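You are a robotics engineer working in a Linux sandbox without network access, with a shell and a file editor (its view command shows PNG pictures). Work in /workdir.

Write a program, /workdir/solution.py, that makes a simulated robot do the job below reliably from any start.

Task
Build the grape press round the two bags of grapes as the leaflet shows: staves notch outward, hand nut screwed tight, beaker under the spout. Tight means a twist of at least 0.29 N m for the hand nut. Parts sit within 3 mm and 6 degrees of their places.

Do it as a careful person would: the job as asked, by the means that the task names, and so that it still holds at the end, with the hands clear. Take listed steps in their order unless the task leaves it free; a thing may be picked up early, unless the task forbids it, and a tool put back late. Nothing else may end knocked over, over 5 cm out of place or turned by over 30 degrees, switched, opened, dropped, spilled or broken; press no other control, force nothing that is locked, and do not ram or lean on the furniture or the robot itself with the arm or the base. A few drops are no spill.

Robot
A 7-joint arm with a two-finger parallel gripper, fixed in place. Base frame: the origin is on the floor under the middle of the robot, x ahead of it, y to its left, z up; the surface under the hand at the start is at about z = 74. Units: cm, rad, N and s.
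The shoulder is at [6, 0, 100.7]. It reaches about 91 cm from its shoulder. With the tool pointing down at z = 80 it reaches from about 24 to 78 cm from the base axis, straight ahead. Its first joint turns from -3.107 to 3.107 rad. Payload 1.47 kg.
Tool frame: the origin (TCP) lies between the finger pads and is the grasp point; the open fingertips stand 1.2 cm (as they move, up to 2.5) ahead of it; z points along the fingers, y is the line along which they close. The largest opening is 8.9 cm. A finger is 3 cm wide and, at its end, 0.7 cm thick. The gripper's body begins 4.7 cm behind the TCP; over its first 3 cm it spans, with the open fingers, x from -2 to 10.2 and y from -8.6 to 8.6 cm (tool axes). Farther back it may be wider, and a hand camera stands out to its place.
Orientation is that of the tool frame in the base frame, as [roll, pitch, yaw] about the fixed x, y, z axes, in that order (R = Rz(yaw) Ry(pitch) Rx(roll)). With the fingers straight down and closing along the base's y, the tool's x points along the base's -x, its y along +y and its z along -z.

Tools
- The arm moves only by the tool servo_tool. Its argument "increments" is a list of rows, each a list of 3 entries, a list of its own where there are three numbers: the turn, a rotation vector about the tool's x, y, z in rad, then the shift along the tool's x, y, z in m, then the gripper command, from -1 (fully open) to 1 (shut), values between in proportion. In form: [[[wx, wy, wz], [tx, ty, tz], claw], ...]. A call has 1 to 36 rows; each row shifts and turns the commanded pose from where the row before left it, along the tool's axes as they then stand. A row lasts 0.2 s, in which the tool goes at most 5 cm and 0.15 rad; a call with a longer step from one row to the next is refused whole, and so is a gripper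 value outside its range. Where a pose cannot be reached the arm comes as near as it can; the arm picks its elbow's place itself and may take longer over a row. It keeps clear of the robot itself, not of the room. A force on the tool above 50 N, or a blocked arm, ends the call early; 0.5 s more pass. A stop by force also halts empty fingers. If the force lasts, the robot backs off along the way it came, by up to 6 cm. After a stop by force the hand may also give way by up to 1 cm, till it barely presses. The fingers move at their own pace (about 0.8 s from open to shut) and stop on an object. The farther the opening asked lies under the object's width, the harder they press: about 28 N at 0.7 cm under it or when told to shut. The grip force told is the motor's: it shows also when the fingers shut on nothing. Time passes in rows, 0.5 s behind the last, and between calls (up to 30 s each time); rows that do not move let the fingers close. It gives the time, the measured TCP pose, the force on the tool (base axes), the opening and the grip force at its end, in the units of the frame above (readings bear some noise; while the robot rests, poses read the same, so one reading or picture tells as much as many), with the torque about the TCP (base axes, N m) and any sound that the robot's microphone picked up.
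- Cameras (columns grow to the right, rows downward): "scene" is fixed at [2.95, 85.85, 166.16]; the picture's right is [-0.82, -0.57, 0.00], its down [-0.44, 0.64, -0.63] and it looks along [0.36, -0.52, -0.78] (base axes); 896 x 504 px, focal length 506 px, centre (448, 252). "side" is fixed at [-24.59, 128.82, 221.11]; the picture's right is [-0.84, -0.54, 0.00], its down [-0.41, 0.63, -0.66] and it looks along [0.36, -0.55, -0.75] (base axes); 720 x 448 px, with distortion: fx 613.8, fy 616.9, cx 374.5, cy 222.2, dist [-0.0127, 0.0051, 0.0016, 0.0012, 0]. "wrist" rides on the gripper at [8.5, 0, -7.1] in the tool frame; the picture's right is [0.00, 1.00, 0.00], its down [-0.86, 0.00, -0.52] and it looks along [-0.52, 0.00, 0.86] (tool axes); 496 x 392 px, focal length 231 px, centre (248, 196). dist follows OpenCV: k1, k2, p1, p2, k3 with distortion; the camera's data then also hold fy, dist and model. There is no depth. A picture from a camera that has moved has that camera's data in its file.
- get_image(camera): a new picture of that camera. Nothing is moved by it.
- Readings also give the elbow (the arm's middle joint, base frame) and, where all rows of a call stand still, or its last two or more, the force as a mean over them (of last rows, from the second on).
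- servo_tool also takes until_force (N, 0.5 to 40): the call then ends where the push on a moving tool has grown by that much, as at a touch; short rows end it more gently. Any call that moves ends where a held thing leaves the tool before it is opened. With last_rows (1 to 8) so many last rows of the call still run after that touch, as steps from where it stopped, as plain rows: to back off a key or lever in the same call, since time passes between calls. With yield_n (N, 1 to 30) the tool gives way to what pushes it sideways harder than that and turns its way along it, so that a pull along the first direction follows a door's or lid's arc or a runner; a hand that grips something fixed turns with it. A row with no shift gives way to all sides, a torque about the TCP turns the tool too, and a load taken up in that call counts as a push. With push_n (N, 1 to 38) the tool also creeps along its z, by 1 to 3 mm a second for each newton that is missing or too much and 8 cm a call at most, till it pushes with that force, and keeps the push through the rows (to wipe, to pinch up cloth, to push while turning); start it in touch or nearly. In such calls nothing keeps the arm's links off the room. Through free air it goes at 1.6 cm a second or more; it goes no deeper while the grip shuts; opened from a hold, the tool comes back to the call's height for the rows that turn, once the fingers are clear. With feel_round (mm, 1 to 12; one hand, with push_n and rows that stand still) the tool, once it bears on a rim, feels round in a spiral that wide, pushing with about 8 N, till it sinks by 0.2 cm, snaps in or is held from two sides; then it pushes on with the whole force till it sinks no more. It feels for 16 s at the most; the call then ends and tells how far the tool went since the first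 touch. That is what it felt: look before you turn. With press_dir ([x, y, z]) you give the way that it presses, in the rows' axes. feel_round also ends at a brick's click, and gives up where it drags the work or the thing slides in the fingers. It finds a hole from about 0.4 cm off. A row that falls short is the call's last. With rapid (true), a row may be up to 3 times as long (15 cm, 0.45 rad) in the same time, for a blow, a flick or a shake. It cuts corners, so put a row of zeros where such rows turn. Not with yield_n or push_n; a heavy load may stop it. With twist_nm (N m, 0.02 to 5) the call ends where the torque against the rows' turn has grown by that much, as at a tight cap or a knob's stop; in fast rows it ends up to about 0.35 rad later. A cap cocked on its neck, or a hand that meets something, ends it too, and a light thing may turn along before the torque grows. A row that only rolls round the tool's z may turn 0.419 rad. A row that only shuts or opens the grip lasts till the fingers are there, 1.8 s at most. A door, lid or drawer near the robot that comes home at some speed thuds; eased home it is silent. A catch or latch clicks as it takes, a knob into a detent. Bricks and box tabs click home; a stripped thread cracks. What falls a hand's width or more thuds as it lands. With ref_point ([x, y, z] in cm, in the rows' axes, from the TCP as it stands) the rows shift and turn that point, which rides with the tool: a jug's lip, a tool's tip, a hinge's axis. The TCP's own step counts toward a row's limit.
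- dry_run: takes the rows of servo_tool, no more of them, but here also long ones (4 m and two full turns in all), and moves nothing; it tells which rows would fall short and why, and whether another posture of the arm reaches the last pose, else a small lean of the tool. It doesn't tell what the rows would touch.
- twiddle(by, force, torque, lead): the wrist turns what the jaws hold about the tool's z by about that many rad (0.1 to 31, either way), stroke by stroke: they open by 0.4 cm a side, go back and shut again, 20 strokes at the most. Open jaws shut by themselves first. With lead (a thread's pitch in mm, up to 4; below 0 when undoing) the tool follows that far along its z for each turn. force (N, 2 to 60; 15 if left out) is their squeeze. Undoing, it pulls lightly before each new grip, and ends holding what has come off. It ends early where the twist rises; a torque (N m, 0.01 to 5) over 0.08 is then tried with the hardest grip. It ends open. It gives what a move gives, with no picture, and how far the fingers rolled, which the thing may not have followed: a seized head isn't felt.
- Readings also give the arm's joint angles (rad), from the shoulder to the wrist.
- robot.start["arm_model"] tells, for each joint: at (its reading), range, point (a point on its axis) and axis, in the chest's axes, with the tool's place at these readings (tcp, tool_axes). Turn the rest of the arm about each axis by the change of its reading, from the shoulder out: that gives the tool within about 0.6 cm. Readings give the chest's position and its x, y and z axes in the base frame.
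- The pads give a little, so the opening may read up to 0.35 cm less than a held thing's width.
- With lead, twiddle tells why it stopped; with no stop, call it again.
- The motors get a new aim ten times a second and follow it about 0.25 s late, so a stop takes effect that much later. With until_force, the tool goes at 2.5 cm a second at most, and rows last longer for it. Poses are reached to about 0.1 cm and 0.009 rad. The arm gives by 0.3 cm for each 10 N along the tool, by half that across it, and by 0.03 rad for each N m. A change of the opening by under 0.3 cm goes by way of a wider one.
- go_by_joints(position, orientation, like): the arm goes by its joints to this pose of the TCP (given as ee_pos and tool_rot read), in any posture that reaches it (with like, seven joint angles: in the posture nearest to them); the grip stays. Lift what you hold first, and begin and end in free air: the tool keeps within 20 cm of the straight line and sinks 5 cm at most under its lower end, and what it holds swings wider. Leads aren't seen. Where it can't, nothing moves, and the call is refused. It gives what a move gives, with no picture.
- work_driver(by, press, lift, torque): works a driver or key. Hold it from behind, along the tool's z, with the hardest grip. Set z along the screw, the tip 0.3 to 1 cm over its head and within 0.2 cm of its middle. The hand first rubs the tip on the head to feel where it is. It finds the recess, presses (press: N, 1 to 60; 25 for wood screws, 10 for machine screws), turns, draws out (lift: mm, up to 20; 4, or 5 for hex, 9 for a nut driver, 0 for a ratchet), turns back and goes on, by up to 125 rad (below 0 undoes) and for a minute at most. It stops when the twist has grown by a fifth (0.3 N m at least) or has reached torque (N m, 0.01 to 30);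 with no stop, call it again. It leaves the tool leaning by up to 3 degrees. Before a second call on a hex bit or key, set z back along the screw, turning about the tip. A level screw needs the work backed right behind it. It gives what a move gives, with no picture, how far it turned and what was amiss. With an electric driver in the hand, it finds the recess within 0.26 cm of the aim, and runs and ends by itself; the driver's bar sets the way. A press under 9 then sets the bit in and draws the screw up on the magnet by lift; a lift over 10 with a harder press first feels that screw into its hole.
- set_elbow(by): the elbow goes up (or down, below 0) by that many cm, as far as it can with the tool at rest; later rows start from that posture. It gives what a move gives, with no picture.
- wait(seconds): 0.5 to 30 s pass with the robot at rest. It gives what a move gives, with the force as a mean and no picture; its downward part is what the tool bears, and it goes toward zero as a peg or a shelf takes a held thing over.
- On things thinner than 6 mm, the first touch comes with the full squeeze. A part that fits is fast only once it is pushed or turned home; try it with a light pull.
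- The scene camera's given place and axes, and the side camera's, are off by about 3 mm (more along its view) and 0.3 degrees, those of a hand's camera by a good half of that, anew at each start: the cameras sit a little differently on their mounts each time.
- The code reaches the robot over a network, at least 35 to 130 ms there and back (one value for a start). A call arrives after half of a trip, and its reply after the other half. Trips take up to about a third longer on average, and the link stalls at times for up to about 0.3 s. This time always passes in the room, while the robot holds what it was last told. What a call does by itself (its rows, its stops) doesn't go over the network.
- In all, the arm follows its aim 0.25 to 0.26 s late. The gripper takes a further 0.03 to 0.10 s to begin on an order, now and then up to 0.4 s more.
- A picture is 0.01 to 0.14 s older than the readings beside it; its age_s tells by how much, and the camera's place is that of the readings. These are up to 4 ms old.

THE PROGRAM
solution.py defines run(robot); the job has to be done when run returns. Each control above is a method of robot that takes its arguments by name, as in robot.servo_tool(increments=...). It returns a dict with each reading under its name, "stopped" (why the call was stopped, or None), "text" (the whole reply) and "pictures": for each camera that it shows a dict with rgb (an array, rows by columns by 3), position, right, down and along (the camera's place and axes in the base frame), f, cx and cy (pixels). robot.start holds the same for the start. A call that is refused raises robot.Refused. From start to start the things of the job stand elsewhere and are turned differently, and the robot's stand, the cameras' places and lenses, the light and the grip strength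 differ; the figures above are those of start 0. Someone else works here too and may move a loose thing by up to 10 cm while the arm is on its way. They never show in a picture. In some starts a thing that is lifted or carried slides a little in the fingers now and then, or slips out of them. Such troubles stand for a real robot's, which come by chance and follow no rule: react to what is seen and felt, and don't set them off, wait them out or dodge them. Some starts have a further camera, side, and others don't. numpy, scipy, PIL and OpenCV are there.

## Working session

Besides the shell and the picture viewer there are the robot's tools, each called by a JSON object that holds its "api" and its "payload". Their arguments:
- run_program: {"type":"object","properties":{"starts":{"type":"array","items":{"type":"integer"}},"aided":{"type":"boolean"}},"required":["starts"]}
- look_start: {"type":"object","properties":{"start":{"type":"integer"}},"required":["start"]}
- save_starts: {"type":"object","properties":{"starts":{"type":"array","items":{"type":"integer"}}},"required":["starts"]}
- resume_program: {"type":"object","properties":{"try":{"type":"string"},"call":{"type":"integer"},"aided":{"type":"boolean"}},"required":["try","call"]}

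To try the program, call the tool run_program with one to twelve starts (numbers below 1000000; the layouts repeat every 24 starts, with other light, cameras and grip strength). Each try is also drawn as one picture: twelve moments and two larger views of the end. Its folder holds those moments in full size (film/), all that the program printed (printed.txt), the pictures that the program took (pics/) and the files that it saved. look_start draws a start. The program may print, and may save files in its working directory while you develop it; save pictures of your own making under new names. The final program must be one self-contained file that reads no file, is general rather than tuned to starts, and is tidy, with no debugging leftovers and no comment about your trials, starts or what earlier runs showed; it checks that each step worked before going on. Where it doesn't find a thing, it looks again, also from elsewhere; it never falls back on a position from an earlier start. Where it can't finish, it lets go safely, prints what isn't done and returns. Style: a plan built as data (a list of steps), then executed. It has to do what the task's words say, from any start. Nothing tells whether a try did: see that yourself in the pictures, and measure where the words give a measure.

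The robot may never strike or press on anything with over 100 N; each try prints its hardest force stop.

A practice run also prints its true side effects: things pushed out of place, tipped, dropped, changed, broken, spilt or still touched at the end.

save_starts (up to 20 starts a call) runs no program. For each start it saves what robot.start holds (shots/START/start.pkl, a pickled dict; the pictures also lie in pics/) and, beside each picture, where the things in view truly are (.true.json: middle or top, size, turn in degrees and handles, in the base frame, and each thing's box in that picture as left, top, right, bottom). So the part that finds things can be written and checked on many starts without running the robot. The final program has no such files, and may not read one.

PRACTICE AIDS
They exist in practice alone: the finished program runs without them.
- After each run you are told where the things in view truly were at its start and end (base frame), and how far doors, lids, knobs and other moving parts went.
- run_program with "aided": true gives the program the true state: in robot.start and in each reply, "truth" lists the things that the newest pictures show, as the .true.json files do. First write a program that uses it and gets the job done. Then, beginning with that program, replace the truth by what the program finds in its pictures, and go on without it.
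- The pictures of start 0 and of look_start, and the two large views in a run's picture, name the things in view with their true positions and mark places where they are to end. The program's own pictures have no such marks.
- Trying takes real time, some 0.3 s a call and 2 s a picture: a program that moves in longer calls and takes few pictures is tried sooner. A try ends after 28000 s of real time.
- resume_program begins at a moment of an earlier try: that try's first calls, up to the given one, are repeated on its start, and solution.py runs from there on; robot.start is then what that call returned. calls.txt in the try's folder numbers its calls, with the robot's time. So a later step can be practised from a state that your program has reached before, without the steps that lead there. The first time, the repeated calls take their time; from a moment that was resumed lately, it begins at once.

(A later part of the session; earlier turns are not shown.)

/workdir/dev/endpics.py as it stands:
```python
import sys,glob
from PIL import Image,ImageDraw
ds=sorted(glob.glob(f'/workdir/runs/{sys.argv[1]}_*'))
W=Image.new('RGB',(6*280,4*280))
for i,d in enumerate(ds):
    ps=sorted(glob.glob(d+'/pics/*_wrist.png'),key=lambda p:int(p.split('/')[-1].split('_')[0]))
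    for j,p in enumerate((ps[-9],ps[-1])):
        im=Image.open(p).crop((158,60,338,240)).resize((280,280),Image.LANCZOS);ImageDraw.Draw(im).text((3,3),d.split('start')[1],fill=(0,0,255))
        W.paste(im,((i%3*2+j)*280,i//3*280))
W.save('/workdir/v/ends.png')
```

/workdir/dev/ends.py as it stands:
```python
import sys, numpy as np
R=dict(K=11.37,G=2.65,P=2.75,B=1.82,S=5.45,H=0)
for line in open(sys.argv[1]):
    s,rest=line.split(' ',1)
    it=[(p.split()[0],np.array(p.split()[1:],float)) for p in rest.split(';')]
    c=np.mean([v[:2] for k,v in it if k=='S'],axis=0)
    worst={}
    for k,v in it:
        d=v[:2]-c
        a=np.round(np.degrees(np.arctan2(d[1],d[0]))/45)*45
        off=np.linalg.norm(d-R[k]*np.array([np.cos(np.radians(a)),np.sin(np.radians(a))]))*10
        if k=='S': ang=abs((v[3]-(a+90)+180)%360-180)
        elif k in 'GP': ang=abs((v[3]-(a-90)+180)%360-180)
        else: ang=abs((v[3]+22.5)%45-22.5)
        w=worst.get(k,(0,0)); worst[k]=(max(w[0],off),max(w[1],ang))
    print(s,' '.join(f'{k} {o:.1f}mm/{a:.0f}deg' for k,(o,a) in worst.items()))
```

View /workdir/v/ends.png

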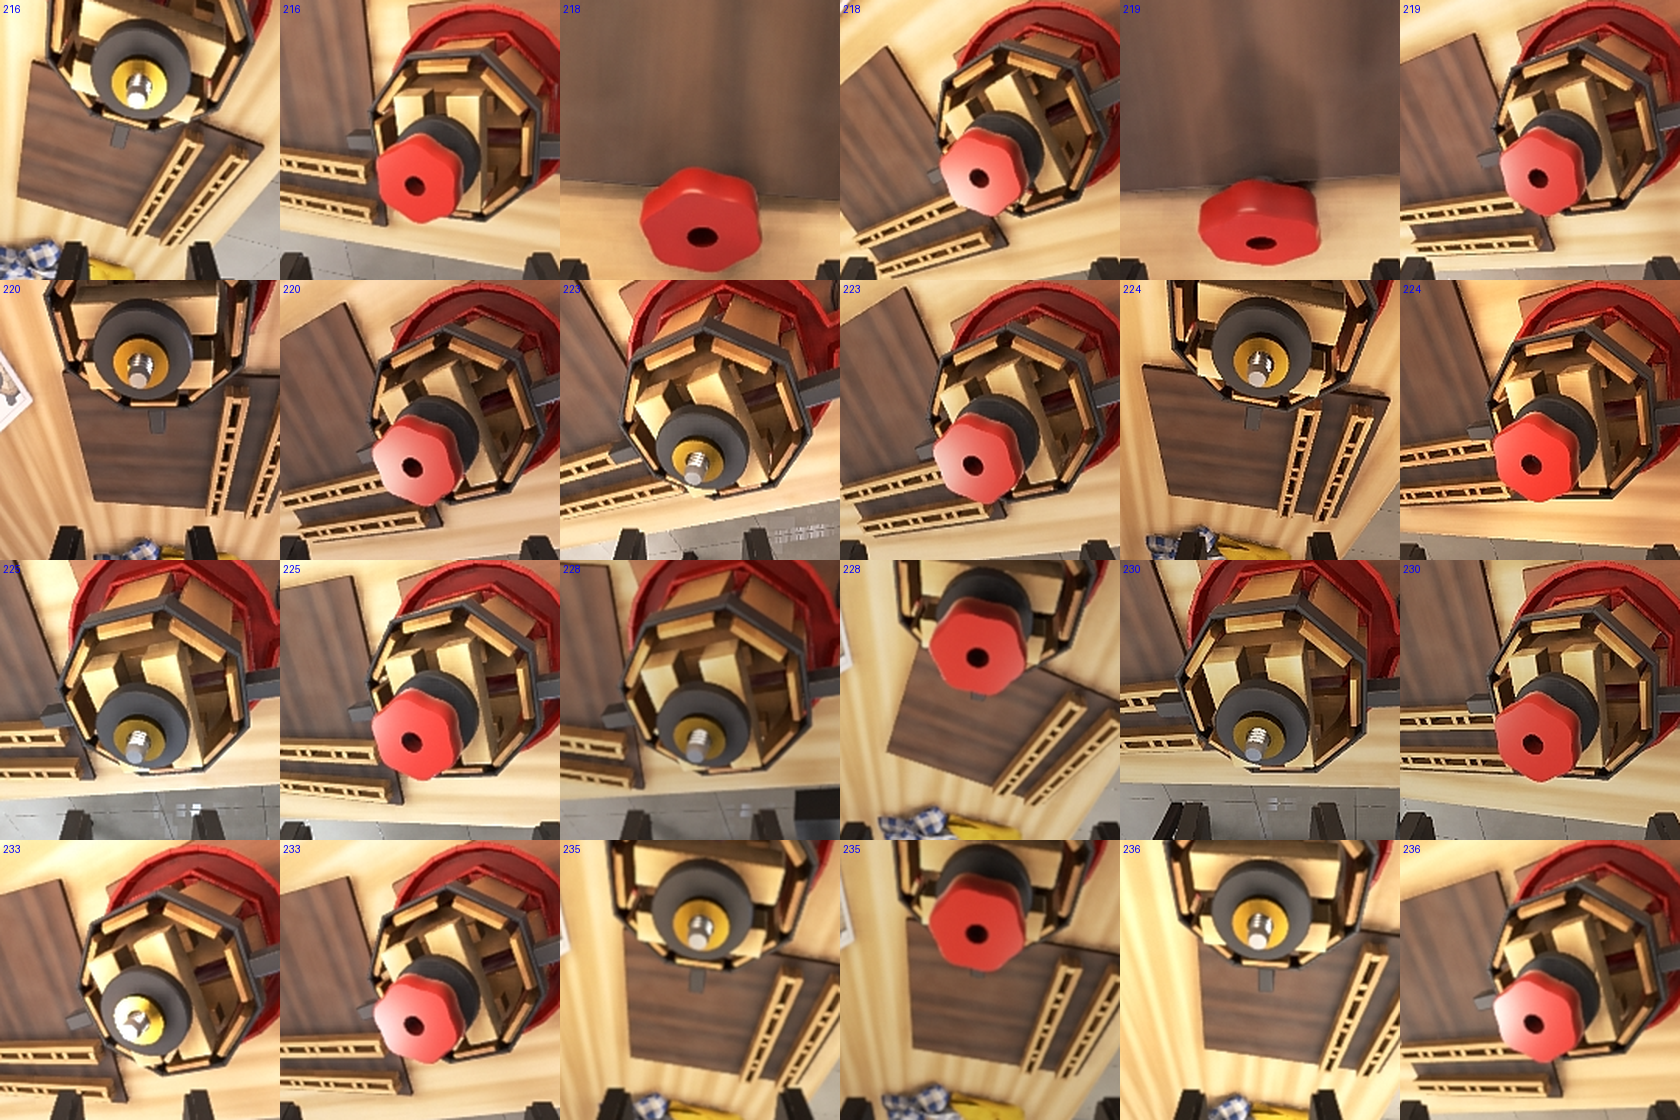

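```bash
cd /workdir
md5sum solution.py
```

```text
040b2b1e79381880bd64149786b4ba43  solution.py
```

{"api": "run_program", "payload": {"starts": [217,221,222,226,227,229,231,232,234,237,238,239]}}

```text
start 217: the program ran to its end; ended at 1094 s after 603 calls; force stops 0; side effects: none; picture: runs/044_start217/film.png
truly, at the start (base frame, cm): juice beaker middle [27.3, -27.3, 77.4], turned 108.0 degrees; bag of grapes middle [28.9, -40.1, 78.0], turned -57.0 degrees; half round plate middle [36.8, -21.0, 76.4], turned 122.0 degrees; press block middle [48.4, -38.2, 75.1], turned 60.0 degrees; bag of grapes middle [35.2, -51.9, 77.6], turned 112.0 degrees; half round plate middle [12.9, -39.0, 75.3], turned -178.0 degrees; press block middle [25.2, -12.2, 75.1], turned 21.0 degrees; basket stave middle [71.9, 27.8, 79.7], turned -140.0 degrees; basket stave middle [67.1, 23.8, 79.7], turned -140.0 degrees; basket stave middle [62.3, 19.8, 79.7], turned -140.0 degrees; basket stave middle [57.6, 15.9, 79.7], turned -140.0 degrees; basket stave middle [75.8, 23.1, 79.7], turned -140.0 degrees; basket stave middle [71.1, 19.1, 79.7], turned -140.0 degrees; basket stave middle [66.3, 15.1, 79.7], turned -140.0 degrees; basket stave middle [61.6, 11.1, 79.7], turned -140.0 degrees; basket hoop middle [80.6, 9.9, 75.9], turned 32.0 degrees
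truly, at the end (base frame, cm): juice beaker middle [48.0, -17.8, 77.5], turned 45.0 degrees; bag of grapes middle [58.0, -11.6, 84.1], turned -137.0 degrees; half round plate middle [58.1, -11.7, 88.3], turned -135.0 degrees; press block middle [54.9, -10.9, 90.7], turned 135.0 degrees; bag of grapes middle [54.2, -7.8, 84.1], turned 47.0 degrees; half round plate middle [54.1, -7.7, 88.3], turned 45.0 degrees; press block middle [57.4, -8.3, 90.7], turned 135.0 degrees; basket stave middle [56.1, -4.2, 85.8], turned -180.0 degrees; basket stave middle [61.5, -9.7, 85.8], turned 90.0 degrees; basket stave middle [56.1, -15.1, 85.8], turned 0.0 degrees; basket stave middle [50.6, -9.7, 85.8], turned -90.0 degrees; basket stave middle [59.9, -5.8, 85.8], turned 135.0 degrees; basket stave middle [59.9, -13.5, 85.8], turned 45.0 degrees; basket stave middle [52.2, -13.5, 85.8], turned -45.0 degrees; basket stave middle [52.2, -5.8, 85.8], turned -135.0 degrees; basket hoop middle [56.1, -9.7, 89.2], turned 45.0 degrees
The press is built and the hand nut is tight.

start 221: the program ran to its end; ended at 1223 s after 663 calls; force stops 0; side effects: none; picture: runs/044_start221/film.png
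truly, at the start (base frame, cm): juice beaker middle [40.3, 9.5, 77.4], turned -71.0 degrees; bag of grapes middle [67.8, -2.2, 76.9], turned 17.0 degrees; half round plate middle [53.9, 7.0, 76.4], turned -90.0 degrees; press block middle [59.8, -3.8, 76.2], turned 95.0 degrees; bag of grapes middle [53.2, -15.2, 76.9], turned 19.0 degrees; half round plate middle [53.9, -5.4, 76.4], turned -90.0 degrees; press block middle [66.6, -10.3, 75.1], turned -110.0 degrees; basket stave middle [36.7, 67.1, 79.7], turned -83.0 degrees; basket stave middle [37.5, 61.0, 79.7], turned -83.0 degrees; basket stave middle [38.2, 54.8, 79.7], turned -83.0 degrees; basket stave middle [38.9, 48.7, 79.7], turned -83.0 degrees; basket stave middle [42.9, 67.9, 79.7], turned -83.0 degrees; basket stave middle [43.6, 61.7, 79.7], turned -83.0 degrees; basket stave middle [44.3, 55.5, 79.7], turned -83.0 degrees; basket stave middle [45.1, 49.4, 79.7], turned -83.0 degrees; basket hoop middle [54.5, 68.4, 75.9], turned 119.0 degrees
truly, at the end (base frame, cm): juice beaker middle [51.6, 21.4, 77.5], turned -163.0 degrees; bag of grapes middle [54.2, 32.8, 84.1], turned -92.0 degrees; half round plate middle [54.4, 32.9, 88.3], turned -90.0 degrees; press block middle [51.5, 31.0, 90.7], turned -179.0 degrees; bag of grapes middle [48.9, 32.7, 84.1], turned 90.0 degrees; half round plate middle [48.8, 32.7, 88.3], turned 90.0 degrees; press block middle [51.5, 34.7, 90.7], turned 0.0 degrees; basket stave middle [47.7, 36.7, 85.8], turned -135.0 degrees; basket stave middle [55.3, 36.7, 85.8], turned 135.0 degrees; basket stave middle [55.3, 28.9, 85.8], turned 45.0 degrees; basket stave middle [47.7, 29.0, 85.8], turned -45.0 degrees; basket stave middle [51.5, 38.3, 85.8], turned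 -180.0 degrees; basket stave middle [56.9, 32.8, 85.8], turned 90.0 degrees; basket stave middle [51.5, 27.4, 85.8], turned 0.0 degrees; basket stave middle [46.1, 32.8, 85.8], turned -90.0 degrees; basket hoop middle [51.6, 32.9, 89.2], turned -90.0 degrees
hoop: there is no free way
The press is built and the hand nut is tight.

start 222: the program ran to its end; ended at 1107 s after 639 calls; force stops 0; side effects: none; picture: runs/044_start222/film.png
truly, at the start (base frame, cm): juice beaker middle [10.8, -33.8, 76.8], turned -15.0 degrees; bag of grapes middle [38.3, -60.0, 76.9], turned 94.0 degrees; half round plate middle [28.3, -22.3, 75.3], turned -54.0 degrees; press block middle [19.9, -49.4, 76.2], turned -163.0 degrees; bag of grapes middle [49.2, -42.4, 76.9], turned -122.0 degrees; half round plate middle [14.8, -57.6, 75.8], turned 159.0 degrees; press block middle [6.4, -49.9, 75.1], turned 103.0 degrees; basket stave middle [64.5, 14.5, 79.7], turned -131.0 degrees; basket stave middle [60.4, 9.9, 79.7], turned -131.0 degrees; basket stave middle [56.3, 5.2, 79.7], turned -131.0 degrees; basket stave middle [52.3, 0.5, 79.7], turned -131.0 degrees; basket stave middle [69.2, 10.4, 79.7], turned -131.0 degrees; basket stave middle [65.1, 5.8, 79.7], turned -131.0 degrees; basket stave middle [61.0, 1.1, 79.7], turned -131.0 degrees; basket stave middle [56.9, -3.5, 79.7], turned -131.0 degrees; basket hoop middle [67.7, -8.5, 75.9], turned 33.0 degrees
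truly, at the end (base frame, cm): juice beaker middle [41.0, -31.9, 77.5], turned -88.0 degrees; bag of grapes middle [47.2, -21.9, 84.1], turned 46.0 degrees; half round plate middle [50.9, -26.0, 88.3], turned -135.0 degrees; press block middle [47.8, -25.2, 90.7], turned -45.0 degrees; bag of grapes middle [50.9, -25.8, 84.1], turned -135.0 degrees; half round plate middle [47.1, -21.9, 88.3], turned 45.0 degrees; press block middle [50.3, -22.5, 90.7], turned -45.0 degrees; basket stave middle [49.0, -18.4, 85.8], turned -180.0 degrees; basket stave middle [54.4, -23.8, 85.8], turned 90.0 degrees; basket stave middle [49.0, -29.3, 85.8], turned 0.0 degrees; basket stave middle [43.6, -23.8, 85.8], turned -90.0 degrees; basket stave middle [52.8, -20.0, 85.8], turned 135.0 degrees; basket stave middle [52.9, -27.7, 85.8], turned 45.0 degrees; basket stave middle [45.1, -27.7, 85.8], turned -45.0 degrees; basket stave middle [45.2, -20.0, 85.8], turned -135.0 degrees; basket hoop middle [49.1, -23.8, 89.2], turned 45.0 degrees
disc: the disc has moved
disc: the disc is not where it was
The press is built and the hand nut is tight.

start 226: the program ran to its end; ended at 1215 s after 710 calls; force stops 0; side effects: none; picture: runs/044_start226/film.png
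truly, at the start (base frame, cm): juice beaker middle [31.9, -26.6, 76.3], turned -46.0 degrees; bag of grapes middle [18.6, -58.7, 76.9], turned -30.0 degrees; half round plate middle [42.9, -65.5, 75.3], turned 63.0 degrees; press block middle [46.4, -38.9, 75.1], turned -41.0 degrees; bag of grapes middle [60.1, -45.7, 76.9], turned 45.0 degrees; half round plate middle [21.0, -45.8, 76.4], turned -113.0 degrees; press block middle [27.1, -53.7, 76.2], turned -135.0 degrees; basket stave middle [74.4, 8.0, 79.7], turned -129.0 degrees; basket stave middle [70.5, 3.2, 79.7], turned -129.0 degrees; basket stave middle [66.6, -1.7, 79.7], turned -129.0 degrees; basket stave middle [62.8, -6.5, 79.7], turned -129.0 degrees; basket stave middle [79.2, 4.1, 79.7], turned -129.0 degrees; basket stave middle [75.4, -0.7, 79.7], turned -129.0 degrees; basket stave middle [71.5, -5.6, 79.7], turned -129.0 degrees; basket stave middle [67.6, -10.4, 79.7], turned -129.0 degrees; basket hoop middle [91.1, -2.4, 75.9], turned 58.0 degrees
truly, at the end (base frame, cm): juice beaker middle [51.5, -35.3, 77.5], turned -116.0 degrees; bag of grapes middle [57.8, -25.5, 84.1], turned 46.0 degrees; half round plate middle [57.6, -25.3, 88.3], turned 45.0 degrees; press block middle [58.4, -28.7, 90.7], turned 135.0 degrees; bag of grapes middle [61.5, -29.3, 84.1], turned -138.0 degrees; half round plate middle [61.5, -29.4, 88.3], turned -135.0 degrees; press block middle [61.0, -26.1, 90.7], turned -45.0 degrees; basket stave middle [59.6, -21.9, 85.8], turned 180.0 degrees; basket stave middle [65.1, -27.4, 85.8], turned 90.0 degrees; basket stave middle [59.6, -32.8, 85.8], turned 0.0 degrees; basket stave middle [54.1, -27.4, 85.8], turned -90.0 degrees; basket stave middle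 [63.4, -23.5, 85.8], turned 135.0 degrees; basket stave middle [63.5, -31.2, 85.8], turned 45.0 degrees; basket stave middle [55.8, -31.2, 85.8], turned -45.0 degrees; basket stave middle [55.7, -23.5, 85.8], turned -135.0 degrees; basket hoop middle [59.6, -27.4, 89.2], turned 45.0 degrees
half plate 1: the half plate has moved
half plate 1: the half plate is not where it was
The press is built and the hand nut is tight.

start 227: the program ran to its end; ended at 1072 s after 612 calls; force stops 0; side effects: none; picture: runs/044_start227/film.png
truly, at the start (base frame, cm): juice beaker middle [62.7, 7.4, 76.9], turned 23.0 degrees; bag of grapes middle [32.5, 23.4, 76.9], turned 24.0 degrees; half round plate middle [77.8, 25.2, 75.3], turned -47.0 degrees; press block middle [23.9, 30.3, 75.1], turned -20.0 degrees; bag of grapes middle [60.5, 32.7, 78.0], turned 154.0 degrees; half round plate middle [59.8, 17.4, 76.4], turned -126.0 degrees; press block middle [71.9, 31.1, 75.7], turned -153.0 degrees; basket stave middle [-1.1, 59.0, 79.7], turned -34.0 degrees; basket stave middle [4.0, 55.5, 79.7], turned -34.0 degrees; basket stave middle [9.1, 52.0, 79.7], turned -34.0 degrees; basket stave middle [14.3, 48.6, 79.7], turned -34.0 degrees; basket stave middle [2.3, 64.1, 79.7], turned -34.0 degrees; basket stave middle [7.5, 60.6, 79.7], turned -34.0 degrees; basket stave middle [12.6, 57.2, 79.7], turned -34.0 degrees; basket stave middle [17.7, 53.7, 79.7], turned -34.0 degrees; basket hoop middle [22.8, 66.3, 75.9], turned -29.0 degrees
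truly, at the end (base frame, cm): juice beaker middle [42.7, 37.4, 77.5], turned 24.0 degrees; bag of grapes middle [36.4, 47.4, 84.1], turned -43.0 degrees; half round plate middle [32.5, 43.6, 88.3], turned 134.0 degrees; press block middle [35.6, 44.3, 90.7], turned 45.0 degrees; bag of grapes middle [32.6, 43.6, 84.1], turned 134.0 degrees; half round plate middle [36.5, 47.5, 88.3], turned -45.0 degrees; press block middle [33.2, 46.8, 90.7], turned -135.0 degrees; basket stave middle [29.0, 45.5, 85.8], turned -90.0 degrees; basket stave middle [34.5, 50.9, 85.8], turned 180.0 degrees; basket stave middle [39.9, 45.5, 85.8], turned 90.0 degrees; basket stave middle [34.4, 40.0, 85.8], turned 0.0 degrees; basket stave middle [30.6, 49.3, 85.8], turned -135.0 degrees; basket stave middle [38.3, 49.3, 85.8], turned 135.0 degrees; basket stave middle [38.3, 41.6, 85.8], turned 45.0 degrees; basket stave middle [30.6, 41.6, 85.8], turned -45.0 degrees; basket hoop middle [34.4, 45.5, 89.2], turned 135.0 degrees
The press is built and the hand nut is tight.

start 229: the program ran to its end; ended at 1145 s after 639 calls; force stops 0; side effects: none; picture: runs/044_start229/film.png
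truly, at the start (base frame, cm): juice beaker middle [37.4, -24.2, 76.9], turned 94.0 degrees; bag of grapes middle [59.4, -6.9, 78.0], turned 93.0 degrees; half round plate middle [32.5, 5.2, 75.9], turned -111.0 degrees; press block middle [43.9, 0.5, 76.2], turned 65.0 degrees; bag of grapes middle [37.4, -12.9, 78.0], turned 56.0 degrees; half round plate middle [69.6, -6.1, 75.3], turned -22.0 degrees; press block middle [63.0, 7.7, 75.7], turned 86.0 degrees; basket stave middle [39.5, 63.7, 79.7], turned -103.0 degrees; basket stave middle [38.2, 57.7, 79.7], turned -103.0 degrees; basket stave middle [36.8, 51.7, 79.7], turned -103.0 degrees; basket stave middle [35.4, 45.6, 79.7], turned -103.0 degrees; basket stave middle [45.6, 62.4, 79.7], turned -103.0 degrees; basket stave middle [44.2, 56.3, 79.7], turned -103.0 degrees; basket stave middle [42.8, 50.3, 79.7], turned -103.0 degrees; basket stave middle [41.4, 44.2, 79.7], turned -103.0 degrees; basket hoop middle [55.4, 47.5, 75.9], turned -121.0 degrees
truly, at the end (base frame, cm): juice beaker middle [51.4, 11.4, 77.5], turned 83.0 degrees; bag of grapes middle [54.2, 22.9, 84.1], turned -91.0 degrees; half round plate middle [54.3, 22.8, 88.3], turned -90.0 degrees; press block middle [51.5, 24.7, 90.7], turned 180.0 degrees; bag of grapes middle [48.9, 22.9, 84.1], turned 91.0 degrees; half round plate middle [48.8, 22.8, 88.3], turned 90.0 degrees; press block middle [51.5, 21.1, 90.7], turned 180.0 degrees; basket stave middle [47.6, 26.6, 85.8], turned -135.0 degrees; basket stave middle [55.4, 26.7, 85.8], turned 135.0 degrees; basket stave middle [55.4, 19.0, 85.8], turned 45.0 degrees; basket stave middle [47.7, 18.9, 85.8], turned -45.0 degrees; basket stave middle [51.5, 28.2, 85.8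], turned 180.0 degrees; basket stave middle [56.9, 22.8, 85.8], turned 90.0 degrees; basket stave middle [51.5, 17.4, 85.8], turned 0.0 degrees; basket stave middle [46.0, 22.8, 85.8], turned -90.0 degrees; basket hoop middle [51.5, 22.9, 89.2], turned -90.0 degrees
beaker under the spout: the beaker has moved
beaker under the spout: the beaker is not where it was
The press is built and the hand nut is tight.

start 231: the program ran to its end; ended at 1105 s after 633 calls; force stops 0; side effects: none; picture: runs/044_start231/film.png
truly, at the start (base frame, cm): juice beaker middle [27.8, -24.0, 76.3], turned -54.0 degrees; bag of grapes middle [58.7, -40.1, 76.9], turned -122.0 degrees; half round plate middle [36.0, -47.3, 76.4], turned -135.0 degrees; press block middle [41.9, -14.8, 75.1], turned -11.0 degrees; bag of grapes middle [38.0, -54.5, 78.0], turned 62.0 degrees; half round plate middle [22.1, -50.5, 76.4], turned 42.0 degrees; press block middle [13.3, -58.0, 75.1], turned 73.0 degrees; basket stave middle [68.7, 6.8, 79.7], turned -138.0 degrees; basket stave middle [64.1, 2.6, 79.7], turned -138.0 degrees; basket stave middle [59.4, -1.5, 79.7], turned -138.0 degrees; basket stave middle [54.8, -5.6, 79.7], turned -138.0 degrees; basket stave middle [72.8, 2.2, 79.7], turned -138.0 degrees; basket stave middle [68.2, -2.0, 79.7], turned -138.0 degrees; basket stave middle [63.6, -6.1, 79.7], turned -138.0 degrees; basket stave middle [59.0, -10.2, 79.7], turned -138.0 degrees; basket hoop middle [79.8, -8.8, 75.9], turned 23.0 degrees
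truly, at the end (base frame, cm): juice beaker middle [44.5, -35.5, 77.5], turned -119.0 degrees; bag of grapes middle [54.4, -29.3, 84.1], turned -134.0 degrees; half round plate middle [54.7, -29.4, 88.3], turned -135.0 degrees; press block middle [51.4, -28.6, 90.7], turned 135.0 degrees; bag of grapes middle [50.7, -25.4, 84.1], turned 43.0 degrees; half round plate middle [50.6, -25.5, 88.3], turned 45.0 degrees; press block middle [53.9, -26.0, 90.7], turned 135.0 degrees; basket stave middle [52.5, -21.9, 85.8], turned 180.0 degrees; basket stave middle [58.0, -27.4, 85.8], turned 90.0 degrees; basket stave middle [52.5, -32.8, 85.8], turned 0.0 degrees; basket stave middle [47.1, -27.4, 85.8], turned -90.0 degrees; basket stave middle [56.4, -23.5, 85.8], turned 135.0 degrees; basket stave middle [56.4, -31.2, 85.8], turned 45.0 degrees; basket stave middle [48.7, -31.2, 85.8], turned -45.0 degrees; basket stave middle [48.7, -23.5, 85.8], turned -135.0 degrees; basket hoop middle [52.6, -27.4, 89.2], turned 45.0 degrees
The press is built and the hand nut is tight.

start 232: the program ran to its end; ended at 1255 s after 682 calls; force stops 0; side effects: none; picture: runs/044_start232/film.png
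truly, at the start (base frame, cm): juice beaker middle [62.7, -3.8, 76.3], turned -78.0 degrees; bag of grapes middle [51.8, 12.9, 78.0], turned -29.0 degrees; half round plate middle [30.1, -13.3, 75.3], turned 162.0 degrees; press block middle [34.5, 6.9, 76.2], turned 35.0 degrees; bag of grapes middle [37.3, -6.0, 78.0], turned -176.0 degrees; half round plate middle [47.6, -5.4, 76.4], turned 85.0 degrees; press block middle [31.8, 31.0, 75.1], turned 74.0 degrees; basket stave middle [30.7, 71.8, 79.7], turned -87.0 degrees; basket stave middle [31.1, 65.6, 79.7], turned -87.0 degrees; basket stave middle [31.4, 59.4, 79.7], turned -87.0 degrees; basket stave middle [31.8, 53.2, 79.7], turned -87.0 degrees; basket stave middle [36.9, 72.1, 79.7], turned -87.0 degrees; basket stave middle [37.3, 65.9, 79.7], turned -87.0 degrees; basket stave middle [37.6, 59.8, 79.7], turned -87.0 degrees; basket stave middle [38.0, 53.6, 79.7], turned -87.0 degrees; basket hoop middle [46.4, 66.2, 75.9], turned -92.0 degrees
truly, at the end (base frame, cm): juice beaker middle [46.5, 26.5, 77.5], turned -145.0 degrees; bag of grapes middle [49.2, 38.0, 84.1], turned -90.0 degrees; half round plate middle [43.7, 37.9, 88.3], turned 90.0 degrees; press block middle [46.4, 39.6, 90.7], turned -179.0 degrees; bag of grapes middle [43.8, 37.8, 84.1], turned 92.0 degrees; half round plate middle [49.4, 37.9, 88.3], turned -90.0 degrees; press block middle [46.5, 36.1, 90.7], turned 180.0 degrees; basket stave middle [42.7, 41.7, 85.8], turned -135.0 degrees; basket stave middle [50.4, 41.7, 85.8], turned 135.0 degrees; basket stave middle [50.4, 34.0, 85.8], turned 45.0 degrees; basket stave middle [42.6, 34.0, 85.8], turned -45.0 degrees; basket stave middle [46.5, 43.3, 85.8], turned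 -180.0 degrees; basket stave middle [51.9, 37.8, 85.8], turned 90.0 degrees; basket stave middle [46.5, 32.4, 85.8], turned 0.0 degrees; basket stave middle [41.0, 37.8, 85.8], turned -90.0 degrees; basket hoop middle [46.5, 37.8, 89.2], turned -90.0 degrees
half plate 1: the part slipped out of the fingers
The press is built and the hand nut is tight.

start 234: the program ran to its end; ended at 1188 s after 641 calls; force stops 0; side effects: none; picture: runs/044_start234/film.png
truly, at the start (base frame, cm): juice beaker middle [74.0, -21.4, 76.3], turned -175.0 degrees; bag of grapes middle [65.7, -8.0, 78.0], turned -90.0 degrees; half round plate middle [59.3, -4.7, 76.4], turned 77.0 degrees; press block middle [39.1, -14.1, 76.2], turned -100.0 degrees; bag of grapes middle [65.7, -20.4, 78.0], turned -90.0 degrees; half round plate middle [60.4, -31.4, 75.3], turned -167.0 degrees; press block middle [46.3, -13.2, 76.2], turned -77.0 degrees; basket stave middle [45.2, 55.4, 79.7], turned -99.0 degrees; basket stave middle [44.3, 49.2, 79.7], turned -99.0 degrees; basket stave middle [43.3, 43.1, 79.7], turned -99.0 degrees; basket stave middle [42.4, 37.0, 79.7], turned -99.0 degrees; basket stave middle [51.4, 54.4, 79.7], turned -99.0 degrees; basket stave middle [50.4, 48.3, 79.7], turned -99.0 degrees; basket stave middle [49.5, 42.2, 79.7], turned -99.0 degrees; basket stave middle [48.5, 36.0, 79.7], turned -99.0 degrees; basket hoop middle [64.3, 40.8, 75.9], turned 95.0 degrees
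truly, at the end (base frame, cm): juice beaker middle [56.5, 6.5, 77.5], turned -81.0 degrees; bag of grapes middle [59.2, 17.9, 84.1], turned -90.0 degrees; half round plate middle [59.3, 17.8, 88.3], turned -90.0 degrees; press block middle [56.6, 19.7, 90.7], turned 0.0 degrees; bag of grapes middle [53.8, 17.7, 84.1], turned 91.0 degrees; half round plate middle [53.7, 17.8, 88.3], turned 90.0 degrees; press block middle [56.5, 16.1, 90.7], turned 0.0 degrees; basket stave middle [52.6, 21.7, 85.8], turned -135.0 degrees; basket stave middle [60.4, 21.7, 85.8], turned 135.0 degrees; basket stave middle [60.4, 14.0, 85.8], turned 45.0 degrees; basket stave middle [52.7, 14.0, 85.8], turned -45.0 degrees; basket stave middle [56.5, 23.3, 85.8], turned 180.0 degrees; basket stave middle [62.0, 17.8, 85.8], turned 90.0 degrees; basket stave middle [56.5, 12.4, 85.8], turned 0.0 degrees; basket stave middle [51.1, 17.8, 85.8], turned -90.0 degrees; basket hoop middle [56.5, 17.8, 89.2], turned -90.0 degrees
bag 2: stopped in row 9: the force on the tool changed by as much as was asked
The press is built and the hand nut is tight.

start 237: the program ran to its end; ended at 1302 s after 754 calls; force stops 0; side effects: none; picture: runs/044_start237/film.png
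truly, at the start (base frame, cm): juice beaker middle [47.7, -28.4, 76.8], turned 168.0 degrees; bag of grapes middle [84.7, -13.6, 76.9], turned -73.0 degrees; half round plate middle [68.2, -6.9, 76.4], turned -90.0 degrees; press block middle [57.9, -3.4, 76.2], turned 103.0 degrees; bag of grapes middle [61.5, -31.4, 76.9], turned 162.0 degrees; half round plate middle [68.3, -19.3, 76.4], turned -90.0 degrees; press block middle [75.8, -20.1, 76.2], turned -142.0 degrees; basket stave middle [51.9, 55.2, 79.7], turned -91.0 degrees; basket stave middle [51.8, 49.0, 79.7], turned -91.0 degrees; basket stave middle [51.7, 42.8, 79.7], turned -91.0 degrees; basket stave middle [51.5, 36.6, 79.7], turned -91.0 degrees; basket stave middle [58.1, 55.1, 79.7], turned -91.0 degrees; basket stave middle [58.0, 48.9, 79.7], turned -91.0 degrees; basket stave middle [57.9, 42.7, 79.7], turned -91.0 degrees; basket stave middle [57.7, 36.5, 79.7], turned -91.0 degrees; basket hoop middle [73.1, 50.2, 75.9], turned -82.0 degrees
truly, at the end (base frame, cm): juice beaker middle [66.4, 6.5, 77.5], turned -161.0 degrees; bag of grapes middle [69.2, 17.8, 84.1], turned -88.0 degrees; half round plate middle [69.3, 17.8, 88.3], turned -90.0 degrees; press block middle [66.5, 16.0, 90.7], turned 180.0 degrees; bag of grapes middle [63.8, 17.8, 84.1], turned 89.0 degrees; half round plate middle [63.8, 17.9, 88.3], turned 90.0 degrees; press block middle [66.5, 19.7, 90.7], turned 0.0 degrees; basket stave middle [62.6, 21.7, 85.8], turned -135.0 degrees; basket stave middle [70.3, 21.7, 85.8], turned 135.0 degrees; basket stave middle [70.4, 14.0, 85.8], turned 45.0 degrees; basket stave middle [62.6, 14.0, 85.8], turned -45.0 degrees; basket stave middle [66.5, 23.3, 85.8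], turned 180.0 degrees; basket stave middle [72.0, 17.8, 85.8], turned 90.0 degrees; basket stave middle [66.5, 12.4, 85.8], turned 0.0 degrees; basket stave middle [61.1, 17.8, 85.8], turned -90.0 degrees; basket hoop middle [66.5, 17.8, 89.2], turned -90.0 degrees
bag 2: stopped in row 1: the force on the tool changed by as much as was asked
The press is built and the hand nut is tight.

start 238: the program ran to its end; ended at 1281 s after 728 calls; force stops 0; side effects: none; picture: runs/044_start238/film.png
truly, at the start (base frame, cm): juice beaker middle [28.8, -55.6, 77.4], turned -17.0 degrees; bag of grapes middle [28.9, -28.8, 78.0], turned -126.0 degrees; half round plate middle [32.9, -38.7, 76.4], turned -132.0 degrees; press block middle [31.9, -17.8, 75.1], turned 37.0 degrees; bag of grapes middle [13.0, -53.2, 77.1], turned -166.0 degrees; half round plate middle [24.6, -47.9, 76.4], turned -132.0 degrees; press block middle [43.3, -52.1, 75.1], turned 34.0 degrees; basket stave middle [65.8, 16.8, 79.7], turned -115.0 degrees; basket stave middle [63.1, 11.2, 79.7], turned -115.0 degrees; basket stave middle [60.4, 5.6, 79.7], turned -115.0 degrees; basket stave middle [57.8, 0.0, 79.7], turned -115.0 degrees; basket stave middle [71.4, 14.2, 79.7], turned -115.0 degrees; basket stave middle [68.7, 8.6, 79.7], turned -115.0 degrees; basket stave middle [66.0, 3.0, 79.7], turned -115.0 degrees; basket stave middle [63.4, -2.6, 79.7], turned -115.0 degrees; basket hoop middle [76.9, -4.0, 75.9], turned 46.0 degrees
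truly, at the end (base frame, cm): juice beaker middle [44.5, -28.4, 77.5], turned -68.0 degrees; bag of grapes middle [54.5, -22.2, 84.1], turned -132.0 degrees; half round plate middle [54.5, -22.3, 88.3], turned -135.0 degrees; press block middle [51.3, -21.5, 90.7], turned 135.0 degrees; bag of grapes middle [50.6, -18.4, 84.1], turned 44.0 degrees; half round plate middle [50.7, -18.3, 88.3], turned 45.0 degrees; press block middle [53.9, -19.0, 90.7], turned 135.0 degrees; basket stave middle [52.5, -14.9, 85.8], turned 180.0 degrees; basket stave middle [58.0, -20.3, 85.8], turned 90.0 degrees; basket stave middle [48.7, -24.1, 85.8], turned -45.0 degrees; basket stave middle [48.7, -16.4, 85.8], turned -135.0 degrees; basket stave middle [56.4, -16.5, 85.8], turned 135.0 degrees; basket stave middle [56.4, -24.2, 85.8], turned 45.0 degrees; basket stave middle [52.5, -25.7, 85.8], turned 0.0 degrees; basket stave middle [47.1, -20.3, 85.8], turned -90.0 degrees; basket hoop middle [52.6, -20.3, 89.2], turned -135.0 degrees
bag 2: the part slipped out of the fingers
The press is built and the hand nut is tight.

start 239: the program ran to its end; ended at 1283 s after 716 calls; force stops 0; side effects: none; picture: runs/044_start239/film.png
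truly, at the start (base frame, cm): juice beaker middle [29.2, -65.0, 76.3], turned -7.0 degrees; bag of grapes middle [48.9, -47.9, 78.0], turned 92.0 degrees; half round plate middle [40.0, -44.6, 76.4], turned -131.0 degrees; press block middle [36.9, -36.6, 76.2], turned -177.0 degrees; bag of grapes middle [40.2, -59.1, 78.0], turned 14.0 degrees; half round plate middle [29.8, -51.8, 76.4], turned -58.0 degrees; press block middle [10.2, -49.7, 75.1], turned -66.0 degrees; basket stave middle [76.2, 14.4, 79.7], turned -147.0 degrees; basket stave middle [71.0, 11.0, 79.7], turned -147.0 degrees; basket stave middle [65.7, 7.7, 79.7], turned -147.0 degrees; basket stave middle [60.5, 4.3, 79.7], turned -147.0 degrees; basket stave middle [79.5, 9.1, 79.7], turned -147.0 degrees; basket stave middle [74.3, 5.8, 79.7], turned -147.0 degrees; basket stave middle [69.1, 2.5, 79.7], turned -147.0 degrees; basket stave middle [63.8, -0.9, 79.7], turned -147.0 degrees; basket hoop middle [83.2, 0.1, 75.9], turned 34.0 degrees
truly, at the end (base frame, cm): juice beaker middle [48.0, -31.9, 77.5], turned -52.0 degrees; bag of grapes middle [58.0, -25.8, 84.1], turned -132.0 degrees; half round plate middle [58.1, -25.8, 88.3], turned -135.0 degrees; press block middle [54.9, -25.1, 90.7], turned -45.0 degrees; bag of grapes middle [54.1, -22.1, 84.1], turned 44.0 degrees; half round plate middle [54.2, -21.9, 88.3], turned 45.0 degrees; press block middle [57.4, -22.5, 90.7], turned 135.0 degrees; basket stave middle [56.1, -18.4, 85.8], turned 180.0 degrees; basket stave middle [61.5, -23.8, 85.8], turned 90.0 degrees; basket stave middle [56.1, -29.3, 85.8], turned 0.0 degrees; basket stave middle [50.6, -23.8, 85.8], turned -90.0 degrees; basket stave middle [59.9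, -20.0, 85.8], turned 135.0 degrees; basket stave middle [59.9, -27.7, 85.8], turned 45.0 degrees; basket stave middle [52.2, -27.7, 85.8], turned -45.0 degrees; basket stave middle [52.2, -20.0, 85.8], turned -135.0 degrees; basket hoop middle [56.1, -23.8, 89.2], turned -135.0 degrees
hoop: the hoop has moved
hoop: the hoop is not where it was
hoop: the part slipped out of the fingers
The press is built and the hand nut is tight.
```

```bash
cd /workdir/dev; cat > ends044.txt <<'E'
217 K 48.0 -17.8 77.5 0; G 58.0 -11.6 84.1 -137; P 58.1 -11.7 88.3 -135; B 54.9 -10.9 90.7 135; G 54.2 -7.8 84.1 47; P 54.1 -7.7 88.3 45; B 57.4 -8.3 90.7 135; S 56.1 -4.2 85.8 -180; S 61.5 -9.7 85.8 90; S 56.1 -15.1 85.8 0; S 50.6 -9.7 85.8 -90; S 59.9 -5.8 85.8 135; S 59.9 -13.5 85.8 45; S 52.2 -13.5 85.8 -45; S 52.2 -5.8 85.8 -135; H 56.1 -9.7 89.2 45
221 K 51.6 21.4 77.5 0; G 54.2 32.8 84.1 -92; P 54.4 32.9 88.3 -90; B 51.5 31.0 90.7 -179; G 48.9 32.7 84.1 90; P 48.8 32.7 88.3 90; B 51.5 34.7 90.7 0; S 47.7 36.7 85.8 -135; S 55.3 36.7 85.8 135; S 55.3 28.9 85.8 45; S 47.7 29.0 85.8 -45; S 51.5 38.3 85.8 -180; S 56.9 32.8 85.8 90; S 51.5 27.4 85.8 0; S 46.1 32.8 85.8 -90; H 51.6 32.9 89.2 -90
222 K 41.0 -31.9 77.5 0; G 47.2 -21.9 84.1 46; P 50.9 -26.0 88.3 -135; B 47.8 -25.2 90.7 -45; G 50.9 -25.8 84.1 -135; P 47.1 -21.9 88.3 45; B 50.3 -22.5 90.7 -45; S 49.0 -18.4 85.8 -180; S 54.4 -23.8 85.8 90; S 49.0 -29.3 85.8 0; S 43.6 -23.8 85.8 -90; S 52.8 -20.0 85.8 135; S 52.9 -27.7 85.8 45; S 45.1 -27.7 85.8 -45; S 45.2 -20.0 85.8 -135; H 49.1 -23.8 89.2 45
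226 K 51.5 -35.3 77.5 0; G 57.8 -25.5 84.1 46; P 57.6 -25.3 88.3 45; B 58.4 -28.7 90.7 135; G 61.5 -29.3 84.1 -138; P 61.5 -29.4 88.3 -135; B 61.0 -26.1 90.7 -45; S 59.6 -21.9 85.8 180; S 65.1 -27.4 85.8 90; S 59.6 -32.8 85.8 0; S 54.1 -27.4 85.8 -90; S 63.4 -23.5 85.8 135; S 63.5 -31.2 85.8 45; S 55.8 -31.2 85.8 -45; S 55.7 -23.5 85.8 -135; H 59.6 -27.4 89.2 45
227 K 42.7 37.4 77.5 0; G 36.4 47.4 84.1 -43; P 32.5 43.6 88.3 134; B 35.6 44.3 90.7 45; G 32.6 43.6 84.1 134; P 36.5 47.5 88.3 -45; B 33.2 46.8 90.7 -135; S 29.0 45.5 85.8 -90; S 34.5 50.9 85.8 180; S 39.9 45.5 85.8 90; S 34.4 40.0 85.8 0; S 30.6 49.3 85.8 -135; S 38.3 49.3 85.8 135; S 38.3 41.6 85.8 45; S 30.6 41.6 85.8 -45; H 34.4 45.5 89.2 135
229 K 51.4 11.4 77.5 0; G 54.2 22.9 84.1 -91; P 54.3 22.8 88.3 -90; B 51.5 24.7 90.7 180; G 48.9 22.9 84.1 91; P 48.8 22.8 88.3 90; B 51.5 21.1 90.7 180; S 47.6 26.6 85.8 -135; S 55.4 26.7 85.8 135; S 55.4 19.0 85.8 45; S 47.7 18.9 85.8 -45; S 51.5 28.2 85.8 180; S 56.9 22.8 85.8 90; S 51.5 17.4 85.8 0; S 46.0 22.8 85.8 -90; H 51.5 22.9 89.2 -90
231 K 44.5 -35.5 77.5 0; G 54.4 -29.3 84.1 -134; P 54.7 -29.4 88.3 -135; B 51.4 -28.6 90.7 135; G 50.7 -25.4 84.1 43; P 50.6 -25.5 88.3 45; B 53.9 -26.0 90.7 135; S 52.5 -21.9 85.8 180; S 58.0 -27.4 85.8 90; S 52.5 -32.8 85.8 0; S 47.1 -27.4 85.8 -90; S 56.4 -23.5 85.8 135; S 56.4 -31.2 85.8 45; S 48.7 -31.2 85.8 -45; S 48.7 -23.5 85.8 -135; H 52.6 -27.4 89.2 45
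232 K 46.5 26.5 77.5 0; G 49.2 38.0 84.1 -90; P 43.7 37.9 88.3 90; B 46.4 39.6 90.7 -179; G 43.8 37.8 84.1 92; P 49.4 37.9 88.3 -90; B 46.5 36.1 90.7 180; S 42.7 41.7 85.8 -135; S 50.4 41.7 85.8 135; S 50.4 34.0 85.8 45; S 42.6 34.0 85.8 -45; S 46.5 43.3 85.8 -180; S 51.9 37.8 85.8 90; S 46.5 32.4 85.8 0; S 41.0 37.8 85.8 -90; H 46.5 37.8 89.2 -90
234 K 56.5 6.5 77.5 0; G 59.2 17.9 84.1 -90; P 59.3 17.8 88.3 -90; B 56.6 19.7 90.7 0; G 53.8 17.7 84.1 91; P 53.7 17.8 88.3 90; B 56.5 16.1 90.7 0; S 52.6 21.7 85.8 -135; S 60.4 21.7 85.8 135; S 60.4 14.0 85.8 45; S 52.7 14.0 85.8 -45; S 56.5 23.3 85.8 180; S 62.0 17.8 85.8 90; S 56.5 12.4 85.8 0; S 51.1 17.8 85.8 -90; H 56.5 17.8 89.2 -90
237 K 66.4 6.5 77.5 0; G 69.2 17.8 84.1 -88; P 69.3 17.8 88.3 -90; B 66.5 16.0 90.7 180; G 63.8 17.8 84.1 89; P 63.8 17.9 88.3 90; B 66.5 19.7 90.7 0; S 62.6 21.7 85.8 -135; S 70.3 21.7 85.8 135; S 70.4 14.0 85.8 45; S 62.6 14.0 85.8 -45; S 66.5 23.3 85.8 180; S 72.0 17.8 85.8 90; S 66.5 12.4 85.8 0; S 61.1 17.8 85.8 -90; H 66.5 17.8 89.2 -90
238 K 44.5 -28.4 77.5 0; G 54.5 -22.2 84.1 -132; P 54.5 -22.3 88.3 -135; B 51.3 -21.5 90.7 135; G 50.6 -18.4 84.1 44; P 50.7 -18.3 88.3 45; B 53.9 -19.0 90.7 135; S 52.5 -14.9 85.8 180; S 58.0 -20.3 85.8 90; S 48.7 -24.1 85.8 -45; S 48.7 -16.4 85.8 -135; S 56.4 -16.5 85.8 135; S 56.4 -24.2 85.8 45; S 52.5 -25.7 85.8 0; S 47.1 -20.3 85.8 -90; H 52.6 -20.3 89.2 -135
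239 K 48.0 -31.9 77.5 0; G 58.0 -25.8 84.1 -132; P 58.1 -25.8 88.3 -135; B 54.9 -25.1 90.7 -45; G 54.1 -22.1 84.1 44; P 54.2 -21.9 88.3 45; B 57.4 -22.5 90.7 135; S 56.1 -18.4 85.8 180; S 61.5 -23.8 85.8 90; S 56.1 -29.3 85.8 0; S 50.6 -23.8 85.8 -90; S 59.9 -20.0 85.8 135; S 59.9 -27.7 85.8 45; S 52.2 -27.7 85.8 -45; S 52.2 -20.0 85.8 -135; H 56.1 -23.8 89.2 -135
E
python ends.py ends044.txt; python endpics.py 044; md5sum ../solution.py final_candidate5.py ../runs/044_start239/solution.py ../runs/043_start216/solution.py; grep -n -i "truth\|trial\|earlier run\|start [0-9]\|print(" ../solution.py; wc -l ../solution.py
```

```text
217 K 1.0mm/0deg G 0.9mm/2deg P 1.3mm/0deg B 1.3mm/0deg S 0.4mm/0deg H 0.5mm/0deg
221 K 1.1mm/0deg G 1.3mm/2deg P 1.7mm/0deg B 0.5mm/1deg S 0.9mm/0deg H 1.2mm/0deg
222 K 0.5mm/0deg G 1.0mm/1deg P 2.2mm/0deg B 1.2mm/0deg S 0.6mm/0deg H 1.1mm/0deg
226 K 1.2mm/0deg G 0.7mm/3deg P 1.3mm/0deg B 1.2mm/0deg S 0.6mm/0deg H 0.4mm/0deg
227 K 2.1mm/0deg G 1.0mm/2deg P 1.4mm/1deg B 1.9mm/0deg S 0.5mm/0deg H 0.6mm/0deg
229 K 1.0mm/0deg G 1.1mm/1deg P 0.5mm/0deg B 1.2mm/0deg S 0.7mm/0deg H 1.0mm/0deg
231 K 1.0mm/0deg G 1.0mm/2deg P 2.4mm/0deg B 1.6mm/0deg S 0.4mm/0deg H 0.7mm/0deg
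232 K 0.3mm/0deg G 1.7mm/2deg P 1.6mm/0deg B 1.2mm/1deg S 0.6mm/0deg H 0.4mm/0deg
234 K 0.4mm/0deg G 1.6mm/1deg P 0.8mm/0deg B 0.9mm/0deg S 0.7mm/0deg H 0.5mm/0deg
237 K 1.1mm/0deg G 0.6mm/2deg P 0.8mm/0deg B 0.4mm/0deg S 0.6mm/0deg H 0.4mm/0deg
238 K 0.6mm/0deg G 0.9mm/3deg P 1.2mm/0deg B 1.0mm/0deg S 0.6mm/0deg H 0.6mm/0deg
239 K 0.3mm/0deg G 1.6mm/3deg P 0.9mm/0deg B 1.3mm/0deg S 0.4mm/0deg H 0.5mm/0deg
040b2b1e79381880bd64149786b4ba43  ../solution.py
040b2b1e79381880bd64149786b4ba43  final_candidate5.py
040b2b1e79381880bd64149786b4ba43  ../runs/044_start239/solution.py
040b2b1e79381880bd64149786b4ba43  ../runs/043_start216/solution.py
2155:                print(f"{step.title}: {trouble}")
2164:                print(f"leaving: {trouble}")
2176:    print("Not done: " + ", ".join(undone) if undone else "The press is built and the hand nut is tight.")
2176 ../solution.py
```

View /workdir/v/ends.png

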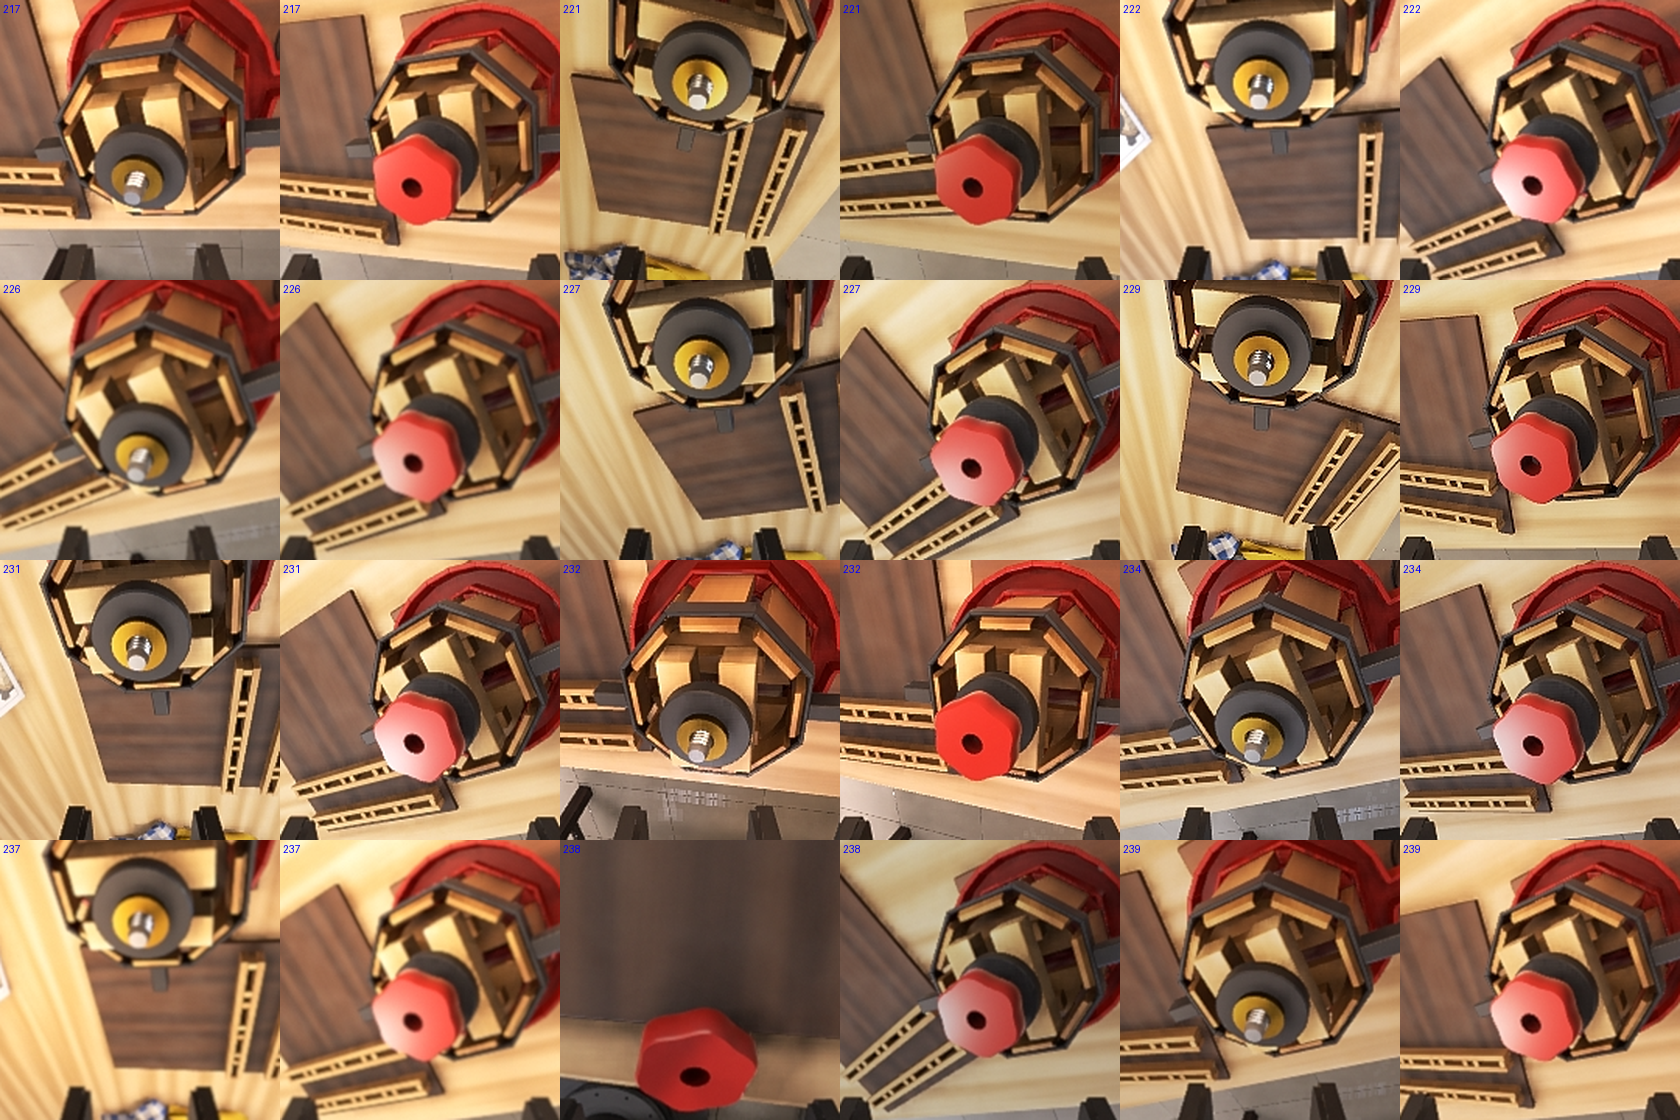

